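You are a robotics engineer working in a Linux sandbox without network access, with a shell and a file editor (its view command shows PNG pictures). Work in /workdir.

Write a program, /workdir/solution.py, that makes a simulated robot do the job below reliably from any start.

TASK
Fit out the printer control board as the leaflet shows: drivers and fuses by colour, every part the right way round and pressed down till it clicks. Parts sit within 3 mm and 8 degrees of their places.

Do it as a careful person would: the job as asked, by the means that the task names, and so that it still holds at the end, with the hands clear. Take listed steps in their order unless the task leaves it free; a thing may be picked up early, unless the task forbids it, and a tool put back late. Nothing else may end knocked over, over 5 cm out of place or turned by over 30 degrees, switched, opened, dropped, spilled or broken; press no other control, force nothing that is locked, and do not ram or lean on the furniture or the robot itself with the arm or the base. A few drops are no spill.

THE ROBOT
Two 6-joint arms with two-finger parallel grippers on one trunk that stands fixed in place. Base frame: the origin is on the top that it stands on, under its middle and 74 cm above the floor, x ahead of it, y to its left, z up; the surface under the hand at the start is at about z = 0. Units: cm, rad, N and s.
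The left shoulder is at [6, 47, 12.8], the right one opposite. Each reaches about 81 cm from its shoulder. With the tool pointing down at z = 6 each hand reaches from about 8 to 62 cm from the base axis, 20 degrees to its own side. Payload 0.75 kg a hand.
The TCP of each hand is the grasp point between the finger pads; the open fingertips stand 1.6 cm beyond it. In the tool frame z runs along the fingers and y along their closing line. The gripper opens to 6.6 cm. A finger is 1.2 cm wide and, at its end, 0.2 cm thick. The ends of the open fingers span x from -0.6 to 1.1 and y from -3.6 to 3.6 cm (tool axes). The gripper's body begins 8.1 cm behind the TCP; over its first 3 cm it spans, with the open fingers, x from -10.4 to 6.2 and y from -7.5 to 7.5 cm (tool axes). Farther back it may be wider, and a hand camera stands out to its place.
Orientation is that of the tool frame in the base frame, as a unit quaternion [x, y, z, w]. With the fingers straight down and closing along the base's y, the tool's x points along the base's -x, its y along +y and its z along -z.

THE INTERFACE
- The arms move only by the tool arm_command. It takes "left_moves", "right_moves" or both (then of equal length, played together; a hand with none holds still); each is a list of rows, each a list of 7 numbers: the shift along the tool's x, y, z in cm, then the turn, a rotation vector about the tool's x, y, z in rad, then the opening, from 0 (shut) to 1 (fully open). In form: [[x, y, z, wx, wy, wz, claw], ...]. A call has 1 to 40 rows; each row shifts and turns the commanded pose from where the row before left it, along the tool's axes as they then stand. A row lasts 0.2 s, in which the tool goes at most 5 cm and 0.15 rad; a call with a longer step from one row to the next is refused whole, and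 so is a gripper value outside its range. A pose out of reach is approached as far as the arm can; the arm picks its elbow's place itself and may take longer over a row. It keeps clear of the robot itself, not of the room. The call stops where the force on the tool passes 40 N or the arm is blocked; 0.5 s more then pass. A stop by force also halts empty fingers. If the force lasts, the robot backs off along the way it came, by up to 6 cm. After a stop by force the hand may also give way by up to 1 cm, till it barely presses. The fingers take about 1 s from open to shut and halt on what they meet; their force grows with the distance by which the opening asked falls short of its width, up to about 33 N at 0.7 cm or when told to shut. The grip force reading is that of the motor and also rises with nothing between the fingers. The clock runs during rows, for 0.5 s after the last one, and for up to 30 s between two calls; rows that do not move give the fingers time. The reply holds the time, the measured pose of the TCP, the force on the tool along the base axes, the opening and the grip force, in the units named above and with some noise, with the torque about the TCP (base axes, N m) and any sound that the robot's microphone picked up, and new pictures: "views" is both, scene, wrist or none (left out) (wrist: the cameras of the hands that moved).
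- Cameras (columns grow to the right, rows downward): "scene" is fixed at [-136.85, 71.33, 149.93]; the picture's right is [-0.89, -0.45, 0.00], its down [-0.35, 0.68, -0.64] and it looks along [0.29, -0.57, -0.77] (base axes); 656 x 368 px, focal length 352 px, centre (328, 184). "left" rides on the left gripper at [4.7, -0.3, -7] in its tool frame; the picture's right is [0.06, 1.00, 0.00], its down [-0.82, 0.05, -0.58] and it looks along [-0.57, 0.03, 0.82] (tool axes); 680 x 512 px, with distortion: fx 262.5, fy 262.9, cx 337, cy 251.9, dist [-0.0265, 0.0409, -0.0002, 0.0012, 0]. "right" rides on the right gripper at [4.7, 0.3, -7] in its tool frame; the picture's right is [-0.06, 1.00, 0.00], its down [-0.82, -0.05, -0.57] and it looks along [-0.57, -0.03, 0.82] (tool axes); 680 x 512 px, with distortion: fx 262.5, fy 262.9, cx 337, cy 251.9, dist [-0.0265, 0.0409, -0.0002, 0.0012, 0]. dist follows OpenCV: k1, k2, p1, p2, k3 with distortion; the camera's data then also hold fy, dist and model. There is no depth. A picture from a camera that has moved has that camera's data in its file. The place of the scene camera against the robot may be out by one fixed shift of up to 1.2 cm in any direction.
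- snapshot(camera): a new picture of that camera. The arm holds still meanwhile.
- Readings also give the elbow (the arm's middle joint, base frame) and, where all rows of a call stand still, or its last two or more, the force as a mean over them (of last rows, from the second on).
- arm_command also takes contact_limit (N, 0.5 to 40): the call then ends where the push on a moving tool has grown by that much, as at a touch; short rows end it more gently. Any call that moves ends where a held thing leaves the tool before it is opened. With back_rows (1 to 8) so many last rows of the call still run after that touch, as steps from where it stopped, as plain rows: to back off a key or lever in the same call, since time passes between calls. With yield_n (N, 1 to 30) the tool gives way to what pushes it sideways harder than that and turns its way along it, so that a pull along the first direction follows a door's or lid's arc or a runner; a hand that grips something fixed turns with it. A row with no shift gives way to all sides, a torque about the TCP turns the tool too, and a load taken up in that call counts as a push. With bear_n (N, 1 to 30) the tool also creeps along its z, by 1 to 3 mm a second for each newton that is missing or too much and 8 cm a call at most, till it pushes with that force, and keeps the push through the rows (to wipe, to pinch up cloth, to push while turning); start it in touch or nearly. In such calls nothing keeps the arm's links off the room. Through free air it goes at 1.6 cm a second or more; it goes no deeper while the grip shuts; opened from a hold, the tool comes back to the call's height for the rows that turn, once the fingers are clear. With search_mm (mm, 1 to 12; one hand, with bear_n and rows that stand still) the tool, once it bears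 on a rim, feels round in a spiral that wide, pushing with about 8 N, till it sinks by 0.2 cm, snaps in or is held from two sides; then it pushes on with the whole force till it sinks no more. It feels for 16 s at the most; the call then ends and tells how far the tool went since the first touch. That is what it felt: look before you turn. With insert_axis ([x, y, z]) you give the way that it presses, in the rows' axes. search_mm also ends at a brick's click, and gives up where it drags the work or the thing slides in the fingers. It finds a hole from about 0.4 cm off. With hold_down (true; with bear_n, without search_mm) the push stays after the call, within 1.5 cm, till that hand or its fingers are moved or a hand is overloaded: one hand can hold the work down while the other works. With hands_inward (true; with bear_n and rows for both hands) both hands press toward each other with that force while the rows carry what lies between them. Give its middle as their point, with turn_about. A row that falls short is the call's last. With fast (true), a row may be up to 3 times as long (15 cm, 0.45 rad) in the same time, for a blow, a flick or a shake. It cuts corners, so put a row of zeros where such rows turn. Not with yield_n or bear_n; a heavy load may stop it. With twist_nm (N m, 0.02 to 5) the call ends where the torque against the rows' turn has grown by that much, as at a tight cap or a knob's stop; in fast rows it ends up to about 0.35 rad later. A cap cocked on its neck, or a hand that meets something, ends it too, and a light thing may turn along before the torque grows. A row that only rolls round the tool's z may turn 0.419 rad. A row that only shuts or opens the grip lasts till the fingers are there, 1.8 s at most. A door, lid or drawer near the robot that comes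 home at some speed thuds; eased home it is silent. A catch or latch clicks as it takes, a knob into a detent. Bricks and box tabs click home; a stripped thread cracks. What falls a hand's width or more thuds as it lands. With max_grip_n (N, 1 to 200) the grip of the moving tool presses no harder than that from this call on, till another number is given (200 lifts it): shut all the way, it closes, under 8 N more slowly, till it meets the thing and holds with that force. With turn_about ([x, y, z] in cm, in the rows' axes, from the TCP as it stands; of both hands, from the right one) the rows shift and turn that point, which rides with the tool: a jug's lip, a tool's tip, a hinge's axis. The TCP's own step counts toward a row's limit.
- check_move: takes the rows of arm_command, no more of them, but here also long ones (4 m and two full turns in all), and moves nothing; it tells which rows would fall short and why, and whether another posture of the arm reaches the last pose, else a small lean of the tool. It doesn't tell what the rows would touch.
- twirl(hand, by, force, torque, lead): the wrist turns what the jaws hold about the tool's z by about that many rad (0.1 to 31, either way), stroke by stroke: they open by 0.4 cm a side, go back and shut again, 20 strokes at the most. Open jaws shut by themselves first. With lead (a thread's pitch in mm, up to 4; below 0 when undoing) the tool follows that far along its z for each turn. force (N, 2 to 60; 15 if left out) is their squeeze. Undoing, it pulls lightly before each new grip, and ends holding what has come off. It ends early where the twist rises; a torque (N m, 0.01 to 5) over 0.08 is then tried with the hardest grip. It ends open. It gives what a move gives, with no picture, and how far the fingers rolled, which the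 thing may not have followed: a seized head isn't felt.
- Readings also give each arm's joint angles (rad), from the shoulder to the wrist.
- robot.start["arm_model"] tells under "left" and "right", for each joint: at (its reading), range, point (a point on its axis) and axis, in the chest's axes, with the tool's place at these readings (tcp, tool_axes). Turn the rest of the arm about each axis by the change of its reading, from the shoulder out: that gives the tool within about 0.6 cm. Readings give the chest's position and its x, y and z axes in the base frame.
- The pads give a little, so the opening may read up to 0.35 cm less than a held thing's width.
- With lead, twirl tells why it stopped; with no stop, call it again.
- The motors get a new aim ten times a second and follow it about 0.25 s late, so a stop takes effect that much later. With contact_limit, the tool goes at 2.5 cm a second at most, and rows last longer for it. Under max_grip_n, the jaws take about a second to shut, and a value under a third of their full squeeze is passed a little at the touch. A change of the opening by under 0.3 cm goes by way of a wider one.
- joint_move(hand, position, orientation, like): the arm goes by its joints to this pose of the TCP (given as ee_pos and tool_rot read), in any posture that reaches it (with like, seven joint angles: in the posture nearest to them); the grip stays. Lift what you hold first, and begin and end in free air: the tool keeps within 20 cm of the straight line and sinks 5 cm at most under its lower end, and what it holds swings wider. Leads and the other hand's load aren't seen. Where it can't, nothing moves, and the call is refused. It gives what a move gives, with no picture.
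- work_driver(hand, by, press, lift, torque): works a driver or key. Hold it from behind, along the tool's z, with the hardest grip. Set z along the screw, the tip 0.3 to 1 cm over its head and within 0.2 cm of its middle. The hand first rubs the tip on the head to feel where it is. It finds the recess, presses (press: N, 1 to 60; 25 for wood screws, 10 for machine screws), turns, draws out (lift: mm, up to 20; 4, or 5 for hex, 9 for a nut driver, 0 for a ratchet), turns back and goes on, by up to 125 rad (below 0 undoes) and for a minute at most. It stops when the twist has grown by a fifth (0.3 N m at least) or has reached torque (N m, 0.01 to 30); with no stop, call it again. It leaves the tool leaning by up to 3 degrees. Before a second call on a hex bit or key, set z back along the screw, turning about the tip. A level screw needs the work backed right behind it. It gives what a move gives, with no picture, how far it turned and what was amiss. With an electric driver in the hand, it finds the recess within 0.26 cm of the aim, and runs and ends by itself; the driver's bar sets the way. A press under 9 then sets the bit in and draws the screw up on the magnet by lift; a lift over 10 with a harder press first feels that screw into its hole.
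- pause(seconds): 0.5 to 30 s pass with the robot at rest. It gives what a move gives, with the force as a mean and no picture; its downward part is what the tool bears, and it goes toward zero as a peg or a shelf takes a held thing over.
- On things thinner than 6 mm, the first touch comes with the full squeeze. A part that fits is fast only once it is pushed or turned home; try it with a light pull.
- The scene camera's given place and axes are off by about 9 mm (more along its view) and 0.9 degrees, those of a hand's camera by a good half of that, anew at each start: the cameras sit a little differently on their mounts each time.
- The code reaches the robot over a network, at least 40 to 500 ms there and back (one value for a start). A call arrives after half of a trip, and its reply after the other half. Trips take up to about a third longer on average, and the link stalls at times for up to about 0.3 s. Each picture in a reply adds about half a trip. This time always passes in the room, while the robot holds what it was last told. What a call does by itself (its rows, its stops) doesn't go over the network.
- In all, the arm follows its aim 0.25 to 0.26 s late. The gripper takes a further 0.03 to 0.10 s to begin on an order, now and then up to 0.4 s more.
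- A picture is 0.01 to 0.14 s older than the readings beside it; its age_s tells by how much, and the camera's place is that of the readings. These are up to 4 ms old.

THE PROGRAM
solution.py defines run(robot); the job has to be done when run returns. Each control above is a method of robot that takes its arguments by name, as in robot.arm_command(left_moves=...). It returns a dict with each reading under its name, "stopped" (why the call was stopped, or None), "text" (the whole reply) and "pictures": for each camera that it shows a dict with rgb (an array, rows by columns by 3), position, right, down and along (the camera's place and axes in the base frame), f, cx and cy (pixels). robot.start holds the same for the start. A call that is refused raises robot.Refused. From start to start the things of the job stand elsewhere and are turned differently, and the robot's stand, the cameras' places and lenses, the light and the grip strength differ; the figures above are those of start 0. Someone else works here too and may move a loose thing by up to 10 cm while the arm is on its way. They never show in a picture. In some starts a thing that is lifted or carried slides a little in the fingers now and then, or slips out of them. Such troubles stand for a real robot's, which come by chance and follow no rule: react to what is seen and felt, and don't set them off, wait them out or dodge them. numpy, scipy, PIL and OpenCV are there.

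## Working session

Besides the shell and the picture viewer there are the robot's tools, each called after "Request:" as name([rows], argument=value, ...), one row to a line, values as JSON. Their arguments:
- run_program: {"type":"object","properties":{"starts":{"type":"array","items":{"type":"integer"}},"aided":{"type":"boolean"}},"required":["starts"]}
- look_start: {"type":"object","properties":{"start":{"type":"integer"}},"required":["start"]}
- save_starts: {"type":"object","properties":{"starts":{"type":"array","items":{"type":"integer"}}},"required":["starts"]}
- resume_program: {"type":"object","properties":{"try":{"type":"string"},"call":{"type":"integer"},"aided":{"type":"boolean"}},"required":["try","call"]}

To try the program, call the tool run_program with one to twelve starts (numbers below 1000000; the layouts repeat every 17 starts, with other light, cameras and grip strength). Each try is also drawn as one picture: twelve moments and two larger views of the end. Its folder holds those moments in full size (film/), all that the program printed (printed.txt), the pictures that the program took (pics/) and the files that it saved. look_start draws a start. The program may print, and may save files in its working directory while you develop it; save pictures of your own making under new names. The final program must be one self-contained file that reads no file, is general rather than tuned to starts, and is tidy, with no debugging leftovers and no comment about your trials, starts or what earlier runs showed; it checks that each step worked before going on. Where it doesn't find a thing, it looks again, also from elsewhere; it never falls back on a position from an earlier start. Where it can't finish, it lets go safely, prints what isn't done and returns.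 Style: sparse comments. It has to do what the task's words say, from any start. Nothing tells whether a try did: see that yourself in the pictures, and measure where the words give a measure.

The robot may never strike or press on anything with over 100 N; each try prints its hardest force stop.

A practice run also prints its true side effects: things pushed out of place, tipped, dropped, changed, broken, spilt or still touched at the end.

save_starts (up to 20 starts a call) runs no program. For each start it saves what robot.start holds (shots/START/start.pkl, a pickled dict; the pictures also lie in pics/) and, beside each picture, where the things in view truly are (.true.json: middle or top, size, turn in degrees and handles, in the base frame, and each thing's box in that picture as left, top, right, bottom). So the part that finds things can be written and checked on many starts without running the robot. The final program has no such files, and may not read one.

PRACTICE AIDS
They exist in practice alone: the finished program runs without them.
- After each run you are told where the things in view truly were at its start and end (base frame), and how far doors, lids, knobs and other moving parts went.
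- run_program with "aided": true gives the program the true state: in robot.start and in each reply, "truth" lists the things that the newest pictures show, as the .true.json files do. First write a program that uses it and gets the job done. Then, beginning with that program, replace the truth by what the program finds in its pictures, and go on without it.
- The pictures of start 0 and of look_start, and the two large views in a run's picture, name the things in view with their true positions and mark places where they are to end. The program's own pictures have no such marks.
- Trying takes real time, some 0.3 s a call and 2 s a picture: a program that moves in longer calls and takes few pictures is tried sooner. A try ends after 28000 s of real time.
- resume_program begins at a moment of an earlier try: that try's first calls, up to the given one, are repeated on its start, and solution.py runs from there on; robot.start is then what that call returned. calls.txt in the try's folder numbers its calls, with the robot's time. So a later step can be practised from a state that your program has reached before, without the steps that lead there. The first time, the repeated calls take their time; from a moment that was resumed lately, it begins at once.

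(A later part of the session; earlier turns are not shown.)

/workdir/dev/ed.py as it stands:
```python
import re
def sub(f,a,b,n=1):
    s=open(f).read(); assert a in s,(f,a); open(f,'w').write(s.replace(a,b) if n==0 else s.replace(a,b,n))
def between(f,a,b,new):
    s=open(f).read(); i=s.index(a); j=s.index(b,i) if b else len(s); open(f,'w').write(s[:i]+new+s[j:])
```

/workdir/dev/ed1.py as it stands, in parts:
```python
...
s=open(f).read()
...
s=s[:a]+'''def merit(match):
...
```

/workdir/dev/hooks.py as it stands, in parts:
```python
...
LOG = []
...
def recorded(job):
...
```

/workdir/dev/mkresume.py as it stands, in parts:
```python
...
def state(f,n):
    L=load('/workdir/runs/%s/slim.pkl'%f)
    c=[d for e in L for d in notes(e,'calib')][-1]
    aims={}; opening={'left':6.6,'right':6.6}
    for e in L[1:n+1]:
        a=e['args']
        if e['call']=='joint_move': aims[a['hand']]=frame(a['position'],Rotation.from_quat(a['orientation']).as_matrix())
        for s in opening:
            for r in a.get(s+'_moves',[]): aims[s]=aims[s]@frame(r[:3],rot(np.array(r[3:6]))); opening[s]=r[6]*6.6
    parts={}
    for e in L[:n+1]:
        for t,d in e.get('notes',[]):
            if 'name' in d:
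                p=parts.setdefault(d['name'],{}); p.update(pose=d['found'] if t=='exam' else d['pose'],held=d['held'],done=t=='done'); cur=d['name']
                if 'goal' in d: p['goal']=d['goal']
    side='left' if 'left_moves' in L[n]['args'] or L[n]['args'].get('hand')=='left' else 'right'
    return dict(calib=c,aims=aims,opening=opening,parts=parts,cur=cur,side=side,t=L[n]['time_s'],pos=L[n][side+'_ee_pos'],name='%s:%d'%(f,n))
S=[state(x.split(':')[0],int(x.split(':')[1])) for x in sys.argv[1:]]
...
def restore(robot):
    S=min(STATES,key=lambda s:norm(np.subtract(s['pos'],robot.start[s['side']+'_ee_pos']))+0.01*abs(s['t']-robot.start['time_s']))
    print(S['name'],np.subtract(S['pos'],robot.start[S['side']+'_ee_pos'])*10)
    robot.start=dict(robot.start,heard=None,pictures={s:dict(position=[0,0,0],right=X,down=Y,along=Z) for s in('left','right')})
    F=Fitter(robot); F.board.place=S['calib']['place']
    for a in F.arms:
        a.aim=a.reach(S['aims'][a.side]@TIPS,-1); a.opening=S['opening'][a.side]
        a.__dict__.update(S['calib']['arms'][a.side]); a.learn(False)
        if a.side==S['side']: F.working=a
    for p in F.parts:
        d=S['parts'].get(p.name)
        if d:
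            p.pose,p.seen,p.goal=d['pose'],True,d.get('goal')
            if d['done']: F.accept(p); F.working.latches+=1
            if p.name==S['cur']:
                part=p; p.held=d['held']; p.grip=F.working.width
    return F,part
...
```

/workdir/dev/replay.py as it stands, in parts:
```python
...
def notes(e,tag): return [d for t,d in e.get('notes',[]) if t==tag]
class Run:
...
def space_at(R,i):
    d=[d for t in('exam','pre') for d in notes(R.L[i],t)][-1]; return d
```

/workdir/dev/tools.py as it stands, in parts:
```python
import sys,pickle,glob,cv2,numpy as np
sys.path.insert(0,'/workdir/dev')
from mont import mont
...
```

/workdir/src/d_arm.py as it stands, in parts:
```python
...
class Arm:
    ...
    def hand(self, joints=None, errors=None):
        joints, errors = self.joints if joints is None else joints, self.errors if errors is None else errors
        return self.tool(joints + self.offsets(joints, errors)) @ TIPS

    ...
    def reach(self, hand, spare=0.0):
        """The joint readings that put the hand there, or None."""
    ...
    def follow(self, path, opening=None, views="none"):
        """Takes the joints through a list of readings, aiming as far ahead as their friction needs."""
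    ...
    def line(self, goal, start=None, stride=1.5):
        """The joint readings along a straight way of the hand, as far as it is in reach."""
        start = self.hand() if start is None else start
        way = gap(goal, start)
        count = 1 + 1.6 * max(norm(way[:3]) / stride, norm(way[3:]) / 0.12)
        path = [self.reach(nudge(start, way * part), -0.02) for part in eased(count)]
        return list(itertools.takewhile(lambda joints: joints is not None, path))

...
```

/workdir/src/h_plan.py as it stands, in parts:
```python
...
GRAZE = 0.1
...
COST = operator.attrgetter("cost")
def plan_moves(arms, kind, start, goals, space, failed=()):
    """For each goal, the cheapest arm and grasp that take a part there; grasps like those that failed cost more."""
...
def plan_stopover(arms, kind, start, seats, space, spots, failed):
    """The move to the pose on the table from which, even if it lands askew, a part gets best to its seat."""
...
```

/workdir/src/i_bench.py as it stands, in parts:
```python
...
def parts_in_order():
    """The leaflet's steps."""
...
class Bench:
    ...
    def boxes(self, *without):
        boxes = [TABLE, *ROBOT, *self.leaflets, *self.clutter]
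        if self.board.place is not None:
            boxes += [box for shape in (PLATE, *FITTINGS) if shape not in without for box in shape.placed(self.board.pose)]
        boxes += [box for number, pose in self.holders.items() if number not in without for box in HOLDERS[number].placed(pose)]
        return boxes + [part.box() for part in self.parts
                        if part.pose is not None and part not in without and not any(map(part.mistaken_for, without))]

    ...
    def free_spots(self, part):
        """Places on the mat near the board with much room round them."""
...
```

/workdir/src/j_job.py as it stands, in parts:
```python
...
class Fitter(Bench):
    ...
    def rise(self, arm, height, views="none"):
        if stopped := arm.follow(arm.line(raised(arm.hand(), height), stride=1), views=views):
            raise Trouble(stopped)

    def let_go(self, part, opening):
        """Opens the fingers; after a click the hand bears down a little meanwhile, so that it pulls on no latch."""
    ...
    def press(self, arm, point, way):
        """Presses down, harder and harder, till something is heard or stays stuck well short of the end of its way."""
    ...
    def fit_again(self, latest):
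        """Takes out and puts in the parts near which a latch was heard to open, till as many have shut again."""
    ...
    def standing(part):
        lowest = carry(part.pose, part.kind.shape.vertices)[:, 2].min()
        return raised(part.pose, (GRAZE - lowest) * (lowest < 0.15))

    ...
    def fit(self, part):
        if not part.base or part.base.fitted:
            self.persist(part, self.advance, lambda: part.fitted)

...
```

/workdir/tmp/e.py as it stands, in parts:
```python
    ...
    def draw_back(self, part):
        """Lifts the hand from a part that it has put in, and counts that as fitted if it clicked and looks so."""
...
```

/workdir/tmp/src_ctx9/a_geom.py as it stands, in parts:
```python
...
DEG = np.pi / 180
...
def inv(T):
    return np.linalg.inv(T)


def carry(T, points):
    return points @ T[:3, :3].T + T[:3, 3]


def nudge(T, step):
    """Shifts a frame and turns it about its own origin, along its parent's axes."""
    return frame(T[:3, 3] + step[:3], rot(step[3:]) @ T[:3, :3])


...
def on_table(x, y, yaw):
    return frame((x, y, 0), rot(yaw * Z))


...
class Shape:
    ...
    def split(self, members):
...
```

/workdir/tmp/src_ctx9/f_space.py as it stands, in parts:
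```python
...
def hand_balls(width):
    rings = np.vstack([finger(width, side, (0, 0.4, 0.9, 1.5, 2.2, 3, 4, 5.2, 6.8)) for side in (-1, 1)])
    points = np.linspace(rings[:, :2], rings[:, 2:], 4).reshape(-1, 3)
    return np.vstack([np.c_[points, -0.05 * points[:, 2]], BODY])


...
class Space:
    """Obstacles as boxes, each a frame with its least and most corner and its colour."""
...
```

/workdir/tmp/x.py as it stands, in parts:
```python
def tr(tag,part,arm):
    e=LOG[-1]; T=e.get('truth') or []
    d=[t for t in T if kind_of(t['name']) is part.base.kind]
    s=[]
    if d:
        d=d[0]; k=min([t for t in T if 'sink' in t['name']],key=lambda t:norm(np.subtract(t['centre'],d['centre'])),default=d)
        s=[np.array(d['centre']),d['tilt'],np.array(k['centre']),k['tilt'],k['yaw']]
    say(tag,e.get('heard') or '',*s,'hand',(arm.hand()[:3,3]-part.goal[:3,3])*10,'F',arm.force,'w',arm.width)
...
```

```bash
cd /workdir; cat > dev/t_replan.py <<'E'
from replay import *
from j_job import *
import time
np.set_printoptions(precision=2,suppress=True,linewidth=200)
P={p.name:p for p in parts_in_order()}
for f in sys.argv[1].split(','):
    R=Run('/workdir/runs/%s/slim.pkl'%f); arms=list(R.arms.values()); seen=set(); print('==',f,R.place)
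    for i,e in enumerate(R.L):
        old=notes(e,'plan')+notes(e,'stage')
        if not old or old[0]['name'] in seen or not any(w in old[0]['name'] for w in sys.argv[2].split(',')): continue
        seen.add(old[0]['name']); t0=time.process_time()
        d=space_at(R,i); part=P[d['name']]; kind=part.kind; space=Space(d['boxes']); part.pose=d['found']; start=Fitter.standing(part)
        seats=[R.B@part.seat@t for t in kind.turns]
        def desc(p,s): return 'inf' if p.cost==np.inf else '%.1f %s z%.2f q3 %.2f/%.2f q5 %.2f/%.2f'%(p.cost,p.arm.side[0],carry(s@p.grasp,hand_balls(p.width)[:,:3])[:,2].min()-GRAZE,*np.array([p.arm.reach(T@p.grasp)[[2,4]] for T in (s,p.goal)]).T.ravel())
        plan=min(plan_moves(arms,kind,start,seats,space),key=COST); s=desc(plan,start)
        if plan.cost>9:
            B=Bench.__new__(Bench); B.boxes=lambda *x:d['boxes']
            a,b=plan_stopover(arms,kind,start,seats,space,B.free_spots(None),[])
            s+=' | STAGE '+desc(a,start)+' %s on %.1f: '%(a.goal[:2,3].round(),b)+'; '.join(desc(min(plan_moves(arms,kind,T,seats,space),key=COST),T)[:60 if y==0 else 5] for y in(-6,0,6) for T in [nudge(a.goal,np.r_[0,0,0,0,0,y*DEG])])
        print(i,part.name[:12],s,'%.0fs'%(time.process_time()-t0),flush=True)
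E
(./py dev/t_replan.py 026_start41,026_start37,026_start43 fuse,plug,radio,relay > tmp/o1.txt 2>&1 &  ./py dev/t_replan.py 026_start35,026_start36,026_start42 fuse,"narrow" > tmp/o2.txt 2>&1; ./py dev/t_replan.py 026_start38 driver,stick,card >> tmp/o2.txt 2>&1; wait); cat tmp/o1.txt tmp/o2.txt
```

```text
== 026_start41 [23.63 -3.74 -1.57]
254 radio 3.5 r z0.62 q3 1.58/1.77 q5 1.07/1.03 0s
335 brown fuse inf | STAGE 3.1 r z0.14 q3 2.14/1.52 q5 0.85/1.09 [12.  0.] on 6.6: 7.4 r; 6.7 r z-0.00 q3 1.72/2.28 q5 1.06/0.33; 6.9 r 18s
464 red fuse inf | STAGE 3.2 r z0.14 q3 2.55/1.50 q5 0.77/1.10 [12.  0.] on 6.6: 6.6 r; 6.6 r z-0.00 q3 1.45/2.37 q5 1.35/0.36; 6.7 r 17s
500 blue fuse inf | STAGE 3.7 r z0.14 q3 0.97/1.12 q5 1.34/1.27 [34. -0.] on 6.3: 6.3 r; 6.3 r z0.01 q3 1.64/1.19 q5 0.91/1.83; 6.3 r 22s
540 wide plug 2.3 r z1.35 q3 2.05/1.16 q5 0.92/1.30 0s
568 narrow plug 2.1 r z1.20 q3 2.04/1.45 q5 0.91/1.17 0s
592 relay 2.1 r z1.80 q3 2.35/1.92 q5 0.84/1.01 0s
== 026_start37 [24.25 -8.71 -1.58]
219 radio 3.5 r z0.62 q3 1.57/1.91 q5 1.08/0.99 0s
241 brown fuse inf | STAGE 3.6 r z0.07 q3 2.61/1.14 q5 0.88/1.14 [35. -1.] on 6.4: 6.4 l; 6.4 l z-0.00 q3 1.55/1.72 q5 0.92/0.33; 6.4 l 20s
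279 red fuse inf | STAGE 4.5 r z0.12 q3 2.65/1.00 q5 0.73/1.34 [35.  1.] on 6.3: 6.2 r; 6.3 r z0.01 q3 1.24/1.32 q5 1.28/1.77; 6.4 r 16s
322 blue fuse 8.5 r z0.25 q3 2.07/1.35 q5 1.30/1.86 0s
379 wide plug 2.2 r z1.35 q3 1.44/1.44 q5 1.17/1.19 0s
406 narrow plug inf | STAGE 2.8 r z0.30 q3 1.68/0.98 q5 1.04/1.35 [35.  1.] on 5.4: 5.4 r; 5.4 r z0.30 q3 1.55/2.29 q5 0.89/0.35; 5.4 r 17s
450 relay 2.1 r z1.81 q3 2.19/2.08 q5 0.89/0.97 0s
== 026_start43 [23.73 -3.34 -1.56]
201 radio 3.5 r z0.61 q3 1.54/1.72 q5 1.11/1.08 0s
220 brown fuse inf | STAGE 4.0 r z0.08 q3 2.37/1.24 q5 0.53/1.10 [34.  1.] on 6.4: 6.4 r; 6.4 r z-0.00 q3 1.56/2.24 q5 0.89/0.36; 6.4 r 9s
259 red fuse inf | STAGE 3.3 r z0.14 q3 2.62/1.24 q5 0.79/1.25 [42. -8.] on 6.4: 6.5 r; 6.5 r z-0.00 q3 1.61/2.34 q5 0.98/0.40; 6.5 r 13s
300 blue fuse 6.6 r z0.00 q3 2.44/2.40 q5 0.55/0.42 0s
324 wide plug 2.3 r z1.20 q3 2.50/1.15 q5 0.83/1.33 0s
346 narrow plug 2.1 r z1.20 q3 2.08/1.41 q5 0.92/1.22 0s
367 relay 2.1 r z1.81 q3 1.99/1.89 q5 0.98/1.05 0s
== 026_start35 [23.22 -3.64 -1.57]
643 brown fuse 6.6 r z0.01 q3 2.63/2.26 q5 0.82/0.29 0s
669 red fuse 6.7 r z0.01 q3 2.37/0.99 q5 1.31/1.90 0s
694 blue fuse 6.4 r z0.01 q3 1.87/1.18 q5 1.58/1.81 0s
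743 narrow plug inf | STAGE 5.0 r z0.14 q3 2.08/1.35 q5 1.22/0.63 [34.  9.] on 2.2: 2.2 l; 2.2 l z1.20 q3 1.49/1.34 q5 1.10/1.20; 2.2 l 21s
== 026_start36 [24.38 -3.29 -1.56]
739 brown fuse 7.6 r z0.59 q3 1.72/2.23 q5 1.51/0.39 0s
760 red fuse 6.4 r z-0.00 q3 2.10/2.33 q5 1.28/0.43 0s
992 blue fuse inf | STAGE 5.4 l z0.02 q3 1.87/1.03 q5 0.55/1.52 [40.  9.] on 6.4: 6.4 l; 6.4 l z0.01 q3 1.63/1.66 q5 1.09/0.40; 6.4 l 16s
1058 narrow plug 3.2 l z1.21 q3 1.04/1.77 q5 1.42/0.65 0s
== 026_start42 [24.55 -3.7  -1.57]
501 brown fuse 9.0 r z0.14 q3 0.69/2.26 q5 2.02/0.38 0s
528 red fuse 6.5 r z-0.00 q3 1.64/2.34 q5 1.49/0.41 0s
553 blue fuse inf | STAGE 3.4 r z0.14 q3 2.10/1.02 q5 0.90/1.35 [37. -1.] on 6.4: 8.7 r; 6.4 r z-0.00 q3 1.53/2.40 q5 0.96/0.43; 6.3 r 17s
613 narrow plug 2.2 r z1.20 q3 1.35/1.41 q5 1.21/1.22 0s
== 026_start38 [28.82 -3.71 -1.57]
26 purple drive 3.0 l z0.92 q3 2.23/1.29 q5 0.87/1.25 0s
45 red driver 4.4 l z0.71 q3 0.84/0.99 q5 1.35/1.46 0s
65 yellow drive 3.5 l z0.71 q3 1.94/0.88 q5 0.95/1.43 0s
85 pink driver 4.4 l z1.16 q3 1.94/1.06 q5 0.77/1.11 0s
141 heat sink of 2.3 l z0.41 q3 1.39/1.37 q5 1.06/1.16 0s
317 heat sink of 2.4 l z0.56 q3 1.61/1.19 q5 1.09/1.25 0s
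342 heat sink of 2.3 r z0.54 q3 1.84/1.24 q5 0.96/1.26 0s
366 heat sink of 2.3 r z0.54 q3 2.39/1.41 q5 0.79/1.18 0s
548 stick 2.1 l z4.05 q3 1.82/1.36 q5 1.08/1.28 0s
572 card 3.4 l z2.46 q3 2.27/0.98 q5 0.65/1.04 0s
```

```bash
cd /workdir; ./py - <<'E'
import sys; sys.path[:0]=['/workdir/dev']
from ed import *
f='/workdir/dev/mkresume.py'
sub(f,"    side='left' if","    B=on_table(*c['place']); boxes=[d['boxes'] for e in L[:n+1] for t,d in e.get('notes',[]) if 'boxes' in d][-1]\n    boxes=[(b[0].round(3),*b[1:]) for b in boxes[18:] if (abs(carry(inv(B)@b[0],np.add(b[1],b[2])/2)[:2])>(11,7)).any()]\n    side='left' if")
sub(f,"return dict(calib=c,","return dict(boxes=boxes,calib=c,")
sub(f,"F.board.place=S['calib']['place']","F.board.place=S['calib']['place']; F.clutter=S['boxes']")
E
cat > tmp/x2.py <<'E'
def job(robot):
    F,part=restore(robot); arm=F.working; tr('start',part,arm)
    F.press(arm,part.goal[:3,3],0.35); tr('press',part,arm)
    if not arm.pops:
        h=arm.hand(); F.rise(arm,0.6); arm.follow(arm.line(h)); tr('tug',part,arm)
    F.let_go(part,3.0); F.draw_back(part); tr('back',part,arm)
    F.fit(part)
    F.fit_again(part); tr('end',part,arm)
    print([(i,e['heard']) for i,e in enumerate(LOG) if e.get('heard')],part.fitted,part.base.fitted)
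run=recorded(job)
E
sed -n '1,8p' tmp/x.py > tmp/x1.py
./py dev/mkresume.py 026_start38:158 && ./py dev/build.py dev/hooks.py dev/rep.py tmp/state.py tmp/x1.py tmp/x2.py
```

```text
(no output)
```

Request:
resume_program(try="026_start38", call=158, aided=true)

```text
start 38: the program ran to its end; ended at 465 s after 26 calls; force stops 0; side effects: none; picture: runs/029_start38/film.png
truly, at the start (base frame, cm): purple motor driver middle [25.9, 24.8, 0.6], turned -92.0 degrees; red motor driver middle [41.1, 0.1, 0.6], turned 87.0 degrees; yellow motor driver middle [36.2, 25.2, 0.6], turned 41.0 degrees; pink motor driver middle [31.3, 13.6, 1.2], turned -90.0 degrees; wide terminal plug middle [41.5, -11.2, 1.2], turned 60.0 degrees; narrow terminal plug middle [36.1, -35.0, 1.2], turned 5.0 degrees; radio module middle [27.6, -17.1, 0.8], turned -87.0 degrees; memory card middle [26.1, 18.6, 2.2], turned -90.0 degrees; memory stick middle [26.1, 13.2, 2.9], turned -90.0 degrees; heat sink middle [43.1, 22.0, 0.8], turned -41.0 degrees; heat sink middle [44.3, 13.1, 0.8], turned 82.0 degrees; fuse holder middle [31.7, -23.3, 0.7], turned -90.0 degrees; driver holder middle [31.7, 16.0, 0.9], turned -90.0 degrees; leaflet middle [57.2, -14.2, 13.3], turned -99.0 degrees; drive yoke middle [24.7, 29.8, 1.2], turned -90.0 degrees; retaining cap middle [38.2, 30.5, 0.8], turned -90.0 degrees
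truly, at the end (base frame, cm): purple motor driver middle [17.3, -0.1, 0.6], turned -90.0 degrees; red motor driver middle [32.1, 0.7, 2.0], turned -90.0 degrees; yellow motor driver middle [32.1, -2.6, 2.0], turned -91.0 degrees; pink motor driver middle [32.1, -5.9, 2.0], turned -90.0 degrees; brown fuse middle [17.3, -23.6, 0.3], turned 115.0 degrees; red fuse middle [12.2, -17.2, 0.3], turned -51.0 degrees; blue fuse middle [9.4, -11.8, 0.3], turned 28.0 degrees; wide terminal plug middle [41.5, -11.2, 1.2], turned 60.0 degrees; narrow terminal plug middle [36.1, -35.0, 1.2], turned 5.0 degrees; relay middle [18.1, 5.3, 1.5], turned -45.0 degrees; radio module middle [27.6, -17.1, 0.8], turned -87.0 degrees; heat sink middle [43.1, 22.0, 0.8], turned -41.0 degrees; heat sink middle [11.5, -21.7, 0.8], turned -31.0 degrees; heat sink middle [17.3, -0.1, 1.6], turned 90.0 degrees; driver holder middle [31.7, 16.1, 0.9], turned -90.0 degrees; fuse holder middle [31.7, -23.3, 0.7], turned -90.0 degrees
026_start38:158 [-0.2  0.1  0.1]
0 start  [32.1 4.0 2.0] 0 [32.0 4.0 3.4] 1 90.00 hand [-0.7 -0.1 8.9] F [-5.4 10.0 0.1] w 1.82
1 press snap, pop [32.1 4.0 2.0] 1 [32.1 4.1 3.1] 1 90.00 hand [0.1 0.2 5.0] F [-1.7 2.2 4.2] w 1.82
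3 back  [32.1 4.0 2.0] 0 [32.1 4.0 3.1] 0 90.00 hand [-1.0 1.5 30.5] F [0.7 -0.8 -7.3] w 3.05
3 AGAIN purple driver
11 pry 4 [0.9 -0.2 0.2] [-3.8 0.1 3.8]
12 pry 7 [0.9 -0.5 0.3] [-10.7 7.2 2.0]
13 pry 10 [1.1 -0.7 0.5] [-13.5 6.2 1.8]
14 pry 14 [1.1 -1.1 0.7] [-18.6 10.1 0.8]
15 pry 18 [2.1 -1.7 0.8] [-20.2 3.1 3.8]
16 STOP stopped in row 4 (left hand): the arm was blocked; the commanded pose is now the measured  [-4.2 9.0 -0.7]
17 pry 24 [3.4 -0.5 1.0] [4.8 -9.7 0.1]
^^^^^^^^^^^^^^^^^^^^^^^^^^^^^^^^^^^^^^^
  File "solution.py", line 2183, in persist
    step(part)
    ~~~~^^^^^^
  File "solution.py", line 2133, in advance
    self.find(part)
    ~~~~~~~~~^^^^^^
  File "solution.py", line 1774, in find
    self.take_stock([self.look(*at) for at in self.lookouts])
    ~~~~~~~~~~~~~~~^^^^^^^^^^^^^^^^^^^^^^^^^^^^^^^^^^^^^^^^^^
  File "solution.py", line 1656, in take_stock
    self.holders, self.leaflets, self.clutter = self.holders | chart.holders(), chart.leaflets(), []
                                                                                ~~~~~~~~~~~~~~^^
  File "solution.py", line 1249, in leaflets
    count, labels = cv2.connectedComponents((white & (GRID[..., 0] > 40)).astype(np.uint8))
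                                             ~~~~~~^~~~~~~~~~~~~~~~~~~~~
ValueError: operands could not be broadcast together with shapes (4,1) (400,280) 

calls 27 pics 6 real 66 cpu 5
```

```bash
cd /workdir; grep -v "poise\|hover\|held" runs/029_start38/out.txt | cut -c1-170
```

```text
0 done purple driver
0 done red driver
0 done yellow driver
0 done pink driver
0 start  [32.1 4.0 2.0] 0 [32.0 4.0 3.4] 1 90.00 hand [-0.7 -0.1 8.9] F [-5.4 10.0 0.1] w 1.82
1 heard snap
1 heard pop
1 press 11 3.83 [-0.9 -0.3] [-1.7 2.2 4.2] False
1 press snap, pop [32.1 4.0 2.0] 1 [32.1 4.1 3.1] 1 90.00 hand [0.1 0.2 5.0] F [-1.7 2.2 4.2] w 1.82
3 check sink purple driver fit 1.75 a 0.97 d [0.3 0.0 0.0] 2 err [2.0 -2.1 0.1] T0 y-180
3 done sink purple driver
3 back  [32.1 4.0 2.0] 0 [32.1 4.0 3.1] 0 90.00 hand [-1.0 1.5 30.5] F [0.7 -0.8 -7.3] w 3.05
3 AGAIN purple driver
5 exam sink purple driver fit 1.44 a 0.99 d [0.0 0.7 -0.5] 0 lead 3.22 B 3.73 at [32.2 3.9 3.0] t0 err [1.5 -1.5 -0.9] T0 y-0
8 pre sink purple driver fit 1.35 a 0.97 d [0.6 -0.3 0.6] 0 err [2.1 -1.8 -0.3] T0 y-0
10 grip sink purple driver miss 0.06 width -0.06 off [-0.7 0.2 -0.2]
11 pry 4 [0.9 -0.2 0.2] [-3.8 0.1 3.8]
12 pry 7 [0.9 -0.5 0.3] [-10.7 7.2 2.0]
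13 pry 10 [1.1 -0.7 0.5] [-13.5 6.2 1.8]
14 pry 14 [1.1 -1.1 0.7] [-18.6 10.1 0.8]
15 pry 18 [2.1 -1.7 0.8] [-20.2 3.1 3.8]
16 STOP stopped in row 4 (left hand): the arm was blocked; the commanded pose is now the measured  [-4.2 9.0 -0.7]
17 pry 24 [3.4 -0.5 1.0] [4.8 -9.7 0.1]
26 exam purple driver fit 0.00 a 0.00 d [-12.2 -8.1 -14.0] 68 lead 0.00 B 0.00 at [31.0 3.0 0.6] t68 err [137.3 30.7 0.3] T0 y-24
```

```bash
cd /workdir; ls; wc -l src/*.py dev/*.py | tail -80
```

```text
data
dev
pics
py
runs
shots
solution.py
src
start0
tmp
   179 src/a_geom.py
   164 src/b_models.py
   207 src/c_fit.py
   286 src/d_arm.py
    91 src/e_board.py
    83 src/f_space.py
   285 src/g_scene.py
   204 src/h_plan.py
   292 src/i_bench.py
   432 src/j_job.py
    19 dev/armfit.py
    48 dev/armfit2.py
    47 dev/ba0.py
    15 dev/ba1.py
    34 dev/ba2.py
    66 dev/base0.py
    11 dev/build.py
    44 dev/cal_board.py
    18 dev/cal_board2.py
    44 dev/cal_finger.py
    43 dev/cal_geom.py
    20 dev/cal_holder.py
    98 dev/cal_parts.py
    61 dev/calib.py
     5 dev/ed.py
    50 dev/ed1.py
     6 dev/fz.py
    43 dev/hooks.py
    23 dev/lint.py
    42 dev/mkresume.py
    12 dev/mont.py
     6 dev/only.py
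    15 dev/pair.py
    13 dev/prep.py
    33 dev/rep.py
    60 dev/replay.py
    11 dev/s_exam.py
    11 dev/s_held.py
     8 dev/slim.py
    35 dev/stiff.py
    24 dev/summ.py
    30 dev/t_close.py
    34 dev/t_exam.py
    32 dev/t_held.py
     9 dev/t_help.py
    32 dev/t_plan.py
    20 dev/t_replan.py
    25 dev/t_rival.py
    10 dev/t_slide.py
    10 dev/t_stage.py
    19 dev/t_survey.py
    24 dev/tools.py
    53 dev/track.py
     7 dev/v_exam.py
    46 dev/x0.py
    19 dev/x1.py
   103 dev/x2.py
   117 dev/x3.py
    26 dev/x4.py
    20 dev/x5.py
  3824 total
```

```bash
cd /workdir; cat src/j_job.py
```

```text
from i_bench import *

# ---------------------------------------------------------------- the job

# How far beside its seat a part is offered, try after try, along the camera's view.
OFFERS = (0, 0, 0, 0.2, -0.2)
TWIST = np.outer((0, 1, -1, 1, -1, 0), np.eye(6)[5])


class Fitter(Bench):
    def come_down(self, arm, hand, opening=None, views="wrist"):
        """Brings a hand to a pose, the last of the way straight from above."""
        above = arm.reach(raised(hand, 1), -0.02)
        self.go(arm, above, opening)
        arm.jump(above)
        if stopped := arm.follow(arm.line(hand, stride=0.5), views=views):
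            raise Trouble(stopped)

    def rise(self, arm, height, views="none"):
        if stopped := arm.follow(arm.line(raised(arm.hand(), height), stride=1), views=views):
            raise Trouble(stopped)

    def let_go(self, part, opening):
        """Opens the fingers; after a click the hand bears down a little meanwhile, so that it pulls on no latch."""
        arm = self.working
        if part.held is not None and arm.width > part.grip - 0.15:
            part.pose = arm.hand() @ part.held
        part.held, arm.load = None, np.zeros((0, 3))
        if not part.base:
            arm.push(arm.joints, arm.hand()[:3, 3], -2 * Z)
        arm.send([], opening)

    def check_hold(self, part, stopped=None):
        part.pose = self.working.hand() @ part.held
        if stopped or abs(self.working.width - part.grip) > min(0.25, 0.6 * part.grip):
            raise Trouble(stopped or "it slipped out")

    def take_hold(self, part, plan):
        if plan.cost == np.inf:
            raise Trouble("no grasp")
        arm = plan.arm
        self.come_down(arm, raised(part.pose @ plan.grasp, 2), max(plan.wide, 2.8))
        view = arm.view()
        found = self.track(part, view, part.middle, np.eye(3), (0.15, 0.15, 0.04), (0.005, 0.005, 0.03))
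        report("pre", part, found, [view], boxes=self.boxes(part))  # DEV
        if found.fit + found.agreement > 0.5 and norm(found.middle - part.middle) < 0.6:
            part.pose = found.pose
        elif part.trouble != "it has moved":
            raise Trouble("it has moved")
        part.failed.append(plan.grasp)
        if plan.wide < 2.5:
            arm.send([], plan.wide)
        miss = arm.settle(part.pose @ plan.grasp, 0.07)
        if miss > 0.35:
            raise Trouble("the fingers met something")
        arm.relax(0)
        report("grip", part, miss=miss, width=arm.width - plan.width, off=gap(arm.hand(), part.pose @ plan.grasp)[:3] * 10)  # DEV
        ideal, width, widest = inv(plan.grasp), arm.width + 0.09, abs(plan.grasp[:3, 1]) @ part.kind.shape.size
        deep, meant = (-carry(T, part.kind.shape.vertices)[:, 2].min() for T in (inv(arm.hand()) @ part.pose, ideal))
        if max(plan.width - width, width - widest) > min(0.16, 0.4 * plan.width) or deep < 0.55 * meant:
            arm.relax(min(arm.width + 0.6, OPEN))
            raise Trouble("the grip was wrong")
        part.held = nudge(ideal, gap(inv(arm.hand()) @ part.pose, ideal) * (1, 0, 1, 0, 1, 0))
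        part.grip, arm.load = arm.width, carry(part.held, part.kind.shape.corners)

    def look_at_held(self, part, view):
        """Corrects how a part sits in the fingers."""
        self.check_hold(part)
        hand = view.arm.hand()
        found = self.track(part, view, hand[:3, 3], hand[:3, :3], (0.06, 0.03, 0.04), 0.003)
        report("held", part, found, [view], boxes=self.boxes(part))  # DEV
        part.pose, part.held = found.pose, inv(hand) @ found.pose

    def pick(self, part, plan):
        self.take_hold(part, plan)
        self.rise(plan.arm, 2.5, "wrist")
        self.look_at_held(part, plan.arm.view())

    def put_down(self, part, goal, opening):
        arm = self.working
        self.come_down(arm, raised(goal, 0.5) @ inv(part.held), views="none")
        self.check_hold(part)
        arm.follow(arm.line(raised(goal, -2 * GRAZE) @ inv(part.held), stride=0.3))
        self.let_go(part, opening)
        self.rise(arm, 3)
        part.failed.clear()

    def press(self, arm, point, way):
        """Presses down, harder and harder, till something is heard or stays stuck well short of the end of its way."""
        start = arm.hand()
        for force in (11, 17, 23, 29):
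            before = arm.hand()[2, 3]
            joints = arm.reach(raised(start, before - start[2, 3]), -1)
            stopped = arm.push(joints, point, -force * Z, np.outer((6, -6, 0), SHAKE) * (not arm.clicked))
            *aside, sunk = (start - arm.hand())[:3, 3]
            say("press", force, sunk * 10, np.array(aside) * 10, arm.force, arm.clicked, quiet=True)  # DEV
            blocked = force > 20 and way - sunk > 0.4 and before - arm.hand()[2, 3] < 0.06
            if stopped or arm.sound or blocked or norm(aside) > 0.35 or sunk > way + 0.4:
                break

    def insert(self, part, plan):
        arm, depth = plan.arm, part.kind.depth
        seat, goal = inv(self.board.pose) @ plan.goal, plan.goal

        def miss(height):
            return gap(frame(aside + height * Z) @ goal, arm.hand() @ part.held)[[0, 1, 2, 5]]

        def lower(height, shakes):
            self.check_hold(part, arm.guide(part.pose[:3, 3], np.minimum(miss(height), (1, 1, 0, 1)), shakes))
            return norm(miss(0)[:2]), -miss(0)[2]

        for _ in range(3):
            self.come_down(arm, raised(goal, depth + 0.9) @ inv(part.held))
            view, arm.sound = arm.view(), None
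            self.look_at_held(part, view)
            goal = self.board_in(view) @ seat
            aside = OFFERS[part.offers % len(OFFERS)] * np.cross(arm.hand()[:3, 1], Z)
            part.offers += 1
            report("hover", part, goal=goal, board=gap(goal, plan.goal)[:3] * 10)  # DEV
            for clearance in (0.65, 0.4, 0.25, 0.25):
                beside, above = lower(depth + clearance, (16, -13, 10, -7, 4, 0))
                report("poise", part, miss=miss(depth) * (10, 10, 10, 57))  # DEV
                if above < depth + (0.35 if beside < 0.06 else 0):
                    break
            if beside < 0.25 and not arm.sound:
                beside, above = lower(0.2 if part.base else depth - 0.7, (-5, 5, -5, 5, -5, 4, 0))
            report("down", part, miss=miss(0) * (10, 10, 10, 57))  # DEV
            if part.base:
                # A heat sink that latches while it is held levers its driver loose, so it is only laid on.
                if arm.sound or beside < 0.16 and above < 0.47:
                    return
            elif arm.clicked or not arm.sound and beside < 0.3 and above < depth - 0.08:
                self.press(arm, goal[:3, 3], above)
                report("pressed", part, miss=miss(0) * (10, 10, 10, 57), click=arm.clicked)  # DEV
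                if arm.clicked or not arm.sound and norm(miss(0)[:3]) < 0.25:
                    return
                if not arm.sound:
                    self.rise(arm, depth + 1)
                    break
            self.rise(arm, depth + 1)
        raise Trouble("it did not go in")

    def press_home(self, part):
        """Presses on a part that stands in its seat with the shut fingers, best of the hand that saw it there."""
        def effort(option):
            arm, hand = option
            return strain(arm, hand) + 0.5 * norm(gap(hand, arm.hand())[3:]) + (arm is not self.working)

        top, space, part.pressed = part.pose @ frame(part.kind.shape.hi[2] * Z), self.space(part), True
        hands = [top @ frame(R=facing(yaw * DEG, lean * DEG)) for yaw in range(0, 360, 45) for lean in (0, -15, 15)]
        options = [(arm, hand) for hand in hands if space.room(hand, hand_balls(0)) > 0.1 for arm in self.arms]
        if not options:
            raise Trouble("no room to press")
        arm, hand = min(options, key=effort)
        self.come_down(arm, raised(hand, 0.6), 0, "none")
        arm.sound = None
        for height in (0.3, -0.15):
            arm.guide(hand[:3, 3], gap(raised(hand, height), arm.hand())[[0, 1, 2, 5]], (-8, 6, -4, 0))
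        if not arm.sound:
            self.press(arm, hand[:3, 3], 0.3)
        report("home", part, click=arm.clicked, off=gap(arm.hand(), hand)[:3] * 10)  # DEV
        self.draw_back(part)

    def stuck(self, part):
        foot = carry(inv(self.board.pose) @ part.pose, part.kind.shape.vertices[part.kind.shape.vertices[:, 2] < 0.01])
        return part.pose[2, 2] > 0.95 and foot[:, 2].max() < PCB - 0.35 and over_pcb(foot).any()

    def slide_off(self, part):
        """Works a part whose legs are caught under the PCB to its edge, and puts it on the table."""
        board, kind = self.board.pose, part.kind
        top = kind.shape.hi[2] * Z
        part.pose = frame(carry(part.pose, top) - top, rot(heading(part.pose) * Z))
        fittings = Space([(inv(board) @ T, lo, hi, colour) for T, lo, hi, colour in self.boxes(part, PLATE, *CHIPS)[1:]
                          if norm(carry(T, np.add(lo, hi) / 2) - part.middle) < 14])
        plan = plan_slide(self.arms, kind, part.pose, board, self.space(part), fittings, part.failed)
        if plan.cost < np.inf: report("slide", part, plan=plan, steps=len(plan.way))  # DEV
        self.take_hold(part, plan)
        arm, force, passed = plan.arm, 5, 0
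        way = [frame(arm.hand()[:3, 3] - plan.way[0][:3, 3]) @ hand for hand in plan.way]
        way += [frame((way[-1] - way[max(len(way) - 5, 0)])[:3, 3] * k / 3) @ way[-1] for k in range(1, 8)]
        for _ in range(90):
            hand = arm.hand()
            passed += np.argmin([norm(gap(each, hand) * (1, 1, 0, 0, 0, 0.5)) for each in way[passed:]])
            self.check_hold(part)
            if passed >= len(plan.way) or not over_pcb(carry(inv(board) @ part.pose, kind.shape.vertices)).any():
                break
            ahead = (way[passed + 4] - hand)[:3, 3] * (1, 1, 0)
            pull = min(force, 25) * ahead / max(norm(ahead), 0.3)
            stopped = arm.push(arm.reach(way[passed + 1], -1), hand[:3, 3], pull, 0.14 * TWIST)
            moved = norm(gap(arm.hand(), hand) * (1, 1, 0, 0, 0, 1))
            say("drag", passed, force, moved, gap(arm.hand(), way[passed])[[0, 1, 2, 5]], arm.width, quiet=True)  # DEV
            force = max(force + 2 * int(moved < 0.15) - 2 * int(moved > 0.4), 3)
            if stopped or force > 35:
                raise Trouble("it is stuck")
        arm.relax()
        low = arm.hand()[2, 3]
        self.rise(arm, 1)
        if arm.hand()[2, 3] < low + 0.5:
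            raise Trouble("it is stuck")
        self.rise(arm, 2)
        self.set_aside(part)

    def wedged_in(self, part):
        """The holders whose slots' walls an upright part touches without standing in one."""
        if part.pose[2, 2] < 0.95 or any(norm(gap(part.pose, slot)) < 0.7 for slot in self.slots(part.kind, part.middle)):
            return []
        walls = {number: Space([(T, lo - Z, hi, colour) for T, lo, hi, colour in HOLDERS[number].placed(pose)[1:]])
                 for number, pose in self.holders.items()}
        points = carry(part.pose, part.kind.shape.vertices)
        return [number for number in walls if walls[number].distances(points).min() < (0.4 if part.failed else 0.1)]

    def pull_free(self, part, plan):
        """Pulls a part up while the other hand holds its holder down, and puts it on the table."""
        self.take_hold(part, plan)
        arm, helper, start, near = plan.arm, plan.helper, plan.arm.hand(), raised(plan.holding, 1.2)
        space = Space(self.boxes() + hand_boxes(start, arm.width))
        say("helper", (near[:3, 3] - part.middle), near[:3, 2], start[:3, 2])  # DEV
        helper.send([], 0)
        self.travel(helper, helper.reach(near @ BACK, -1), space, 0)
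        try:
            helper.jump(helper.joints)
            if helper.settle(near, 0.2) > 0.6:
                raise Trouble("the fingers met something")
            for force in (8, 25):
                self.check_hold(part, helper.push(helper.reach(raised(plan.holding, 0.2), -1), near[:3, 3], -force * Z))
            for force in (6, 12, 18, 22, 25, 27, 29, 31, 33, 33):
                joints = arm.reach(raised(start, arm.hand()[2, 3] - start[2, 3]), -1)
                self.check_hold(part, arm.push(joints, start[:3, 3], force * Z, 0.07 * TWIST))
                say("pull", force, gap(arm.hand(), start) * (10, 10, 10, 57, 57, 57), arm.width, arm.force, arm.reply[helper.side + "_ee_pos"], arm.reply[helper.side + "_force"], quiet=True)  # DEV
                if arm.hand()[2, 3] > start[2, 3] + 1:
                    break
            else:
                raise Trouble("it is stuck")
        finally:
            arm.relax()
            helper.relax()
            helper.follow(helper.line(near) + helper.line(near @ BACK, near))
            self.travel(helper, self.parked(helper), space, 0)
        self.rise(arm, 2)
        self.set_aside(part)

    def set_aside(self, part):
        """Puts a held part on the table, tilted as it is."""
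        arm, space, options = self.working, Space(self.boxes(part)[1:]), []
        self.check_hold(part)
        for spot, yaw in itertools.product(self.free_spots(part), np.arange(-180, 180, 30) * DEG):
            R = rot(yaw * Z) @ part.pose[:3, :3]
            goal = frame(spot + (GRAZE - (part.kind.shape.vertices @ R[2]).min()) * Z, R)
            hand = goal @ inv(part.held)
            options.append((strain(arm, hand) + 0.1 * abs(yaw) - 3 * space.room(hand, hand_balls(arm.width + 1.2), 1), goal))
        self.put_down(part, min(options, key=lambda option: option[0])[1], arm.width + 1.2)

    def move_aside(self, part):
        """Takes a part out of the way. A heat sink is slid off its driver first, which would else come up with it."""
        self.find(part)
        start = self.standing(part)
        plan = plan_moves(self.arms, part.kind, start, [raised(start, 1)], self.space(part), part.failed)[0]
        self.take_hold(part, plan)
        if part.base and self.off_seat(part, self.board.pose)[0] < 0.5:
            hand = plan.arm.hand()
            for force in (4, 7, 10, 14, 18, 24):
                if norm(gap(plan.arm.hand(), hand)[:3]) < 0.4:
                    plan.arm.push(plan.arm.reach(hand, -1), hand[:3, 3], force * self.board.pose[:3, 1] - 3 * Z, 0.07 * TWIST)
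                    say("pry", force, gap(plan.arm.hand(), hand)[:3] * 10, plan.arm.force)  # DEV
        self.rise(plan.arm, 2.5)
        self.set_aside(part)
        part.cleared = True

    def off_seat(self, part, board):
        """How far a part is from its seat: sideways, upward, and turned."""
        seat = board @ part.seat
        shift = part.middle - carry(seat, part.kind.shape.middle)
        return np.array([norm(shift[:2]), abs(shift[2]), part.kind.turn_between(part.pose, seat)])

    def shows_in_seat(self, part, view, proud):
        """Whether a picture shows a part in its seat, or so much above it."""
        board = raised(self.board_in(view), proud)
        part.pose = board @ part.seat
        found = self.track(part, view, part.pose[:3, 3], np.eye(3), (0.08, 0.08, 0.05), 0.04)
        report("check", part, found, [view], boxes=self.boxes(part), seat=board @ part.seat)  # DEV
        part.pose = found.pose
        return found.agreement > 0.6 and (self.off_seat(part, board) < (0.25, 0.2, 5 * DEG)).all()

    def draw_back(self, part):
        """Lifts the hand from a part that it has put in, and counts that as fitted if it clicked and looks so."""
        arm = self.working
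        self.rise(arm, 2.5, "wrist")
        part.clicked, part.pose = arm.clicked or bool(part.base and arm.sound), self.board.pose @ part.seat
        part.pressed |= bool(arm.sound)
        if part.clicked and self.shows_in_seat(part, arm.view(), 0):
            self.accept(part)
        elif part.base and not part.pressed and self.shows_in_seat(part, arm.view(), 0.13):
            self.press_home(part)

    def accept(self, part):
        part.fitted, part.pose = True, self.board.pose @ part.seat
        self.board.features.pop(part.base or SOCKETS[part.name], None)
        if not part.base:
            self.board.features[part] = part.kind.shape.moved(part.seat)
        report("done", part)  # DEV

    def fit_again(self, latest):
        """Takes out and puts in the parts near which a latch was heard to open, till as many have shut again."""
        def unlatched():
            return sum(part.fitted for part in self.parts) - sum(arm.latches for arm in self.arms)

        def distance(part):
            rooms = [Space([part.box()]).room(hand, hand_balls(width), 50) for arm in self.arms for hand, width in arm.pops]
            return min(rooms, default=0) + 2 * (part is latest and not part.base)

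        near = sorted((part for part in self.parts if part.fitted), key=distance)
        for lowest in list(dict.fromkeys(part.base or part for part in near))[:3]:
            if unlatched() > 0:
                say("AGAIN", lowest.name)  # DEV
                stack = [part for part in self.parts if part.fitted and lowest in (part, part.base)]
                self.board.features.pop(lowest, None)
                for part in stack:
                    part.fitted, part.clicked, part.cleared, part.pressed = False, False, False, True
                for part in stack[1:]:
                    self.persist(part, self.move_aside, lambda: part.cleared)
                for part in stack:
                    self.fit(part)
        self.working.latches += unlatched()
        for arm in self.arms:
            arm.pops.clear()

    @staticmethod
    def standing(part):
        lowest = carry(part.pose, part.kind.shape.vertices)[:, 2].min()
        return raised(part.pose, (GRAZE - lowest) * (lowest < 0.15))

    def make_way(self, part):
        """Moves the loose parts that lie close to one."""
        middle = part.middle
        for other in self.parts:
            if other is not part and not other.fitted and other.pose is not None and norm(other.middle - middle) < 3.5:
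                other.cleared = False
                self.persist(other, self.move_aside, lambda: other.cleared)

    def advance(self, part):
        """Does the next thing that brings a part nearer to being fitted."""
        self.find(part)
        off = self.off_seat(part, self.board.pose)
        if part.clicked and (off < (0.6, 0.35, 10 * DEG)).all():
            return self.accept(part)
        if not part.pressed and (off < (0.4, 0.6 * part.kind.depth + 0.1, 12 * DEG)).all():
            return self.press_home(part)
        part.clicked = False
        if self.stuck(part):
            return self.slide_off(part)
        for number in self.wedged_in(part):
            plan = plan_pull(self.arms, part.kind, part.pose, HOLDERS[number], self.holders[number], self.boxes(part), part.failed)
            if plan.cost < np.inf:
                return self.pull_free(part, plan)
        seats, space = [self.board.pose @ part.seat @ turn for turn in part.kind.turns], self.space(part)
        start = self.standing(part)
        plan = min(plan_moves(self.arms, part.kind, start, seats, space, part.failed), key=COST)
        if plan.cost > 9:
            first, onward = plan_stopover(self.arms, part.kind, start, seats, space, self.free_spots(part), part.failed)
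            if first.cost < np.inf and (plan.cost == np.inf or max(first.cost, onward) < plan.cost - 1):
                report("stage", part, plan=first, onward=onward)  # DEV
                self.pick(part, first)
                return self.put_down(part, first.goal, first.loose)
        if plan.cost == np.inf:
            self.make_way(part)
        else: report("plan", part, plan=plan)  # DEV
        self.pick(part, plan)
        self.insert(part, plan)
        self.let_go(part, plan.loose)
        part.pressed = False
        self.draw_back(part)

    def recover(self, part):
        """Gets the hand empty and clear after a step has failed."""
        arm = self.working
        with contextlib.suppress(Trouble):
            if part.held is not None and not self.stuck(part) and not self.wedged_in(part):
                self.set_aside(part)
        if part.held is not None:
            part.pose = arm.hand() @ part.held
            self.let_go(part, min(part.grip + 0.6, OPEN))
            part.pose = raised(part.pose, min(2 - part.middle[2], 0))
        with contextlib.suppress(Trouble):
            self.rise(arm, 2.5)

    def persist(self, part, step, done):
        for _ in range(14):
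            try:
                if done() or part.searches > 3:
                    return
                if give_up(part): return  # DEV
                step(part)
            except Trouble as trouble:
                say("TROUBLE", part.name, str(trouble)[:60])  # DEV
                part.trouble = str(trouble)
                self.recover(part)

    def fit(self, part):
        if not part.base or part.base.fitted:
            self.persist(part, self.advance, lambda: part.fitted)

    def clear_away(self, part):
        self.find(part)
        if self.stuck(part):
            self.slide_off(part)
        else:
            part.cleared = True

    def work(self):
        self.take_stock(self.get_bearings())
        report("stock", self.parts)  # DEV
        for part in self.parts:
            self.persist(part, self.clear_away, lambda: part.cleared or part.pose is not None and (
                abs(carry(inv(self.board.pose), part.middle)[:2]) > (11.5, 7.7)).any())
        for part in 2 * self.parts:
            if not wanted(part): continue  # DEV
            part.searches = 0
            self.fit(part)
            self.fit_again(part)


def run(robot):
    fitter = Fitter(robot)
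    try:
        fitter.work()
        fitter.go(fitter.working, fitter.parked(fitter.working), OPEN)
    except Trouble as trouble:
        print("Stopped:", trouble)
    for part in fitter.parts:
        if not part.fitted:
            if part.trouble == "not reached": continue  # DEV
            print(f"Not fitted: the {part.name} ({part.trouble})")
```

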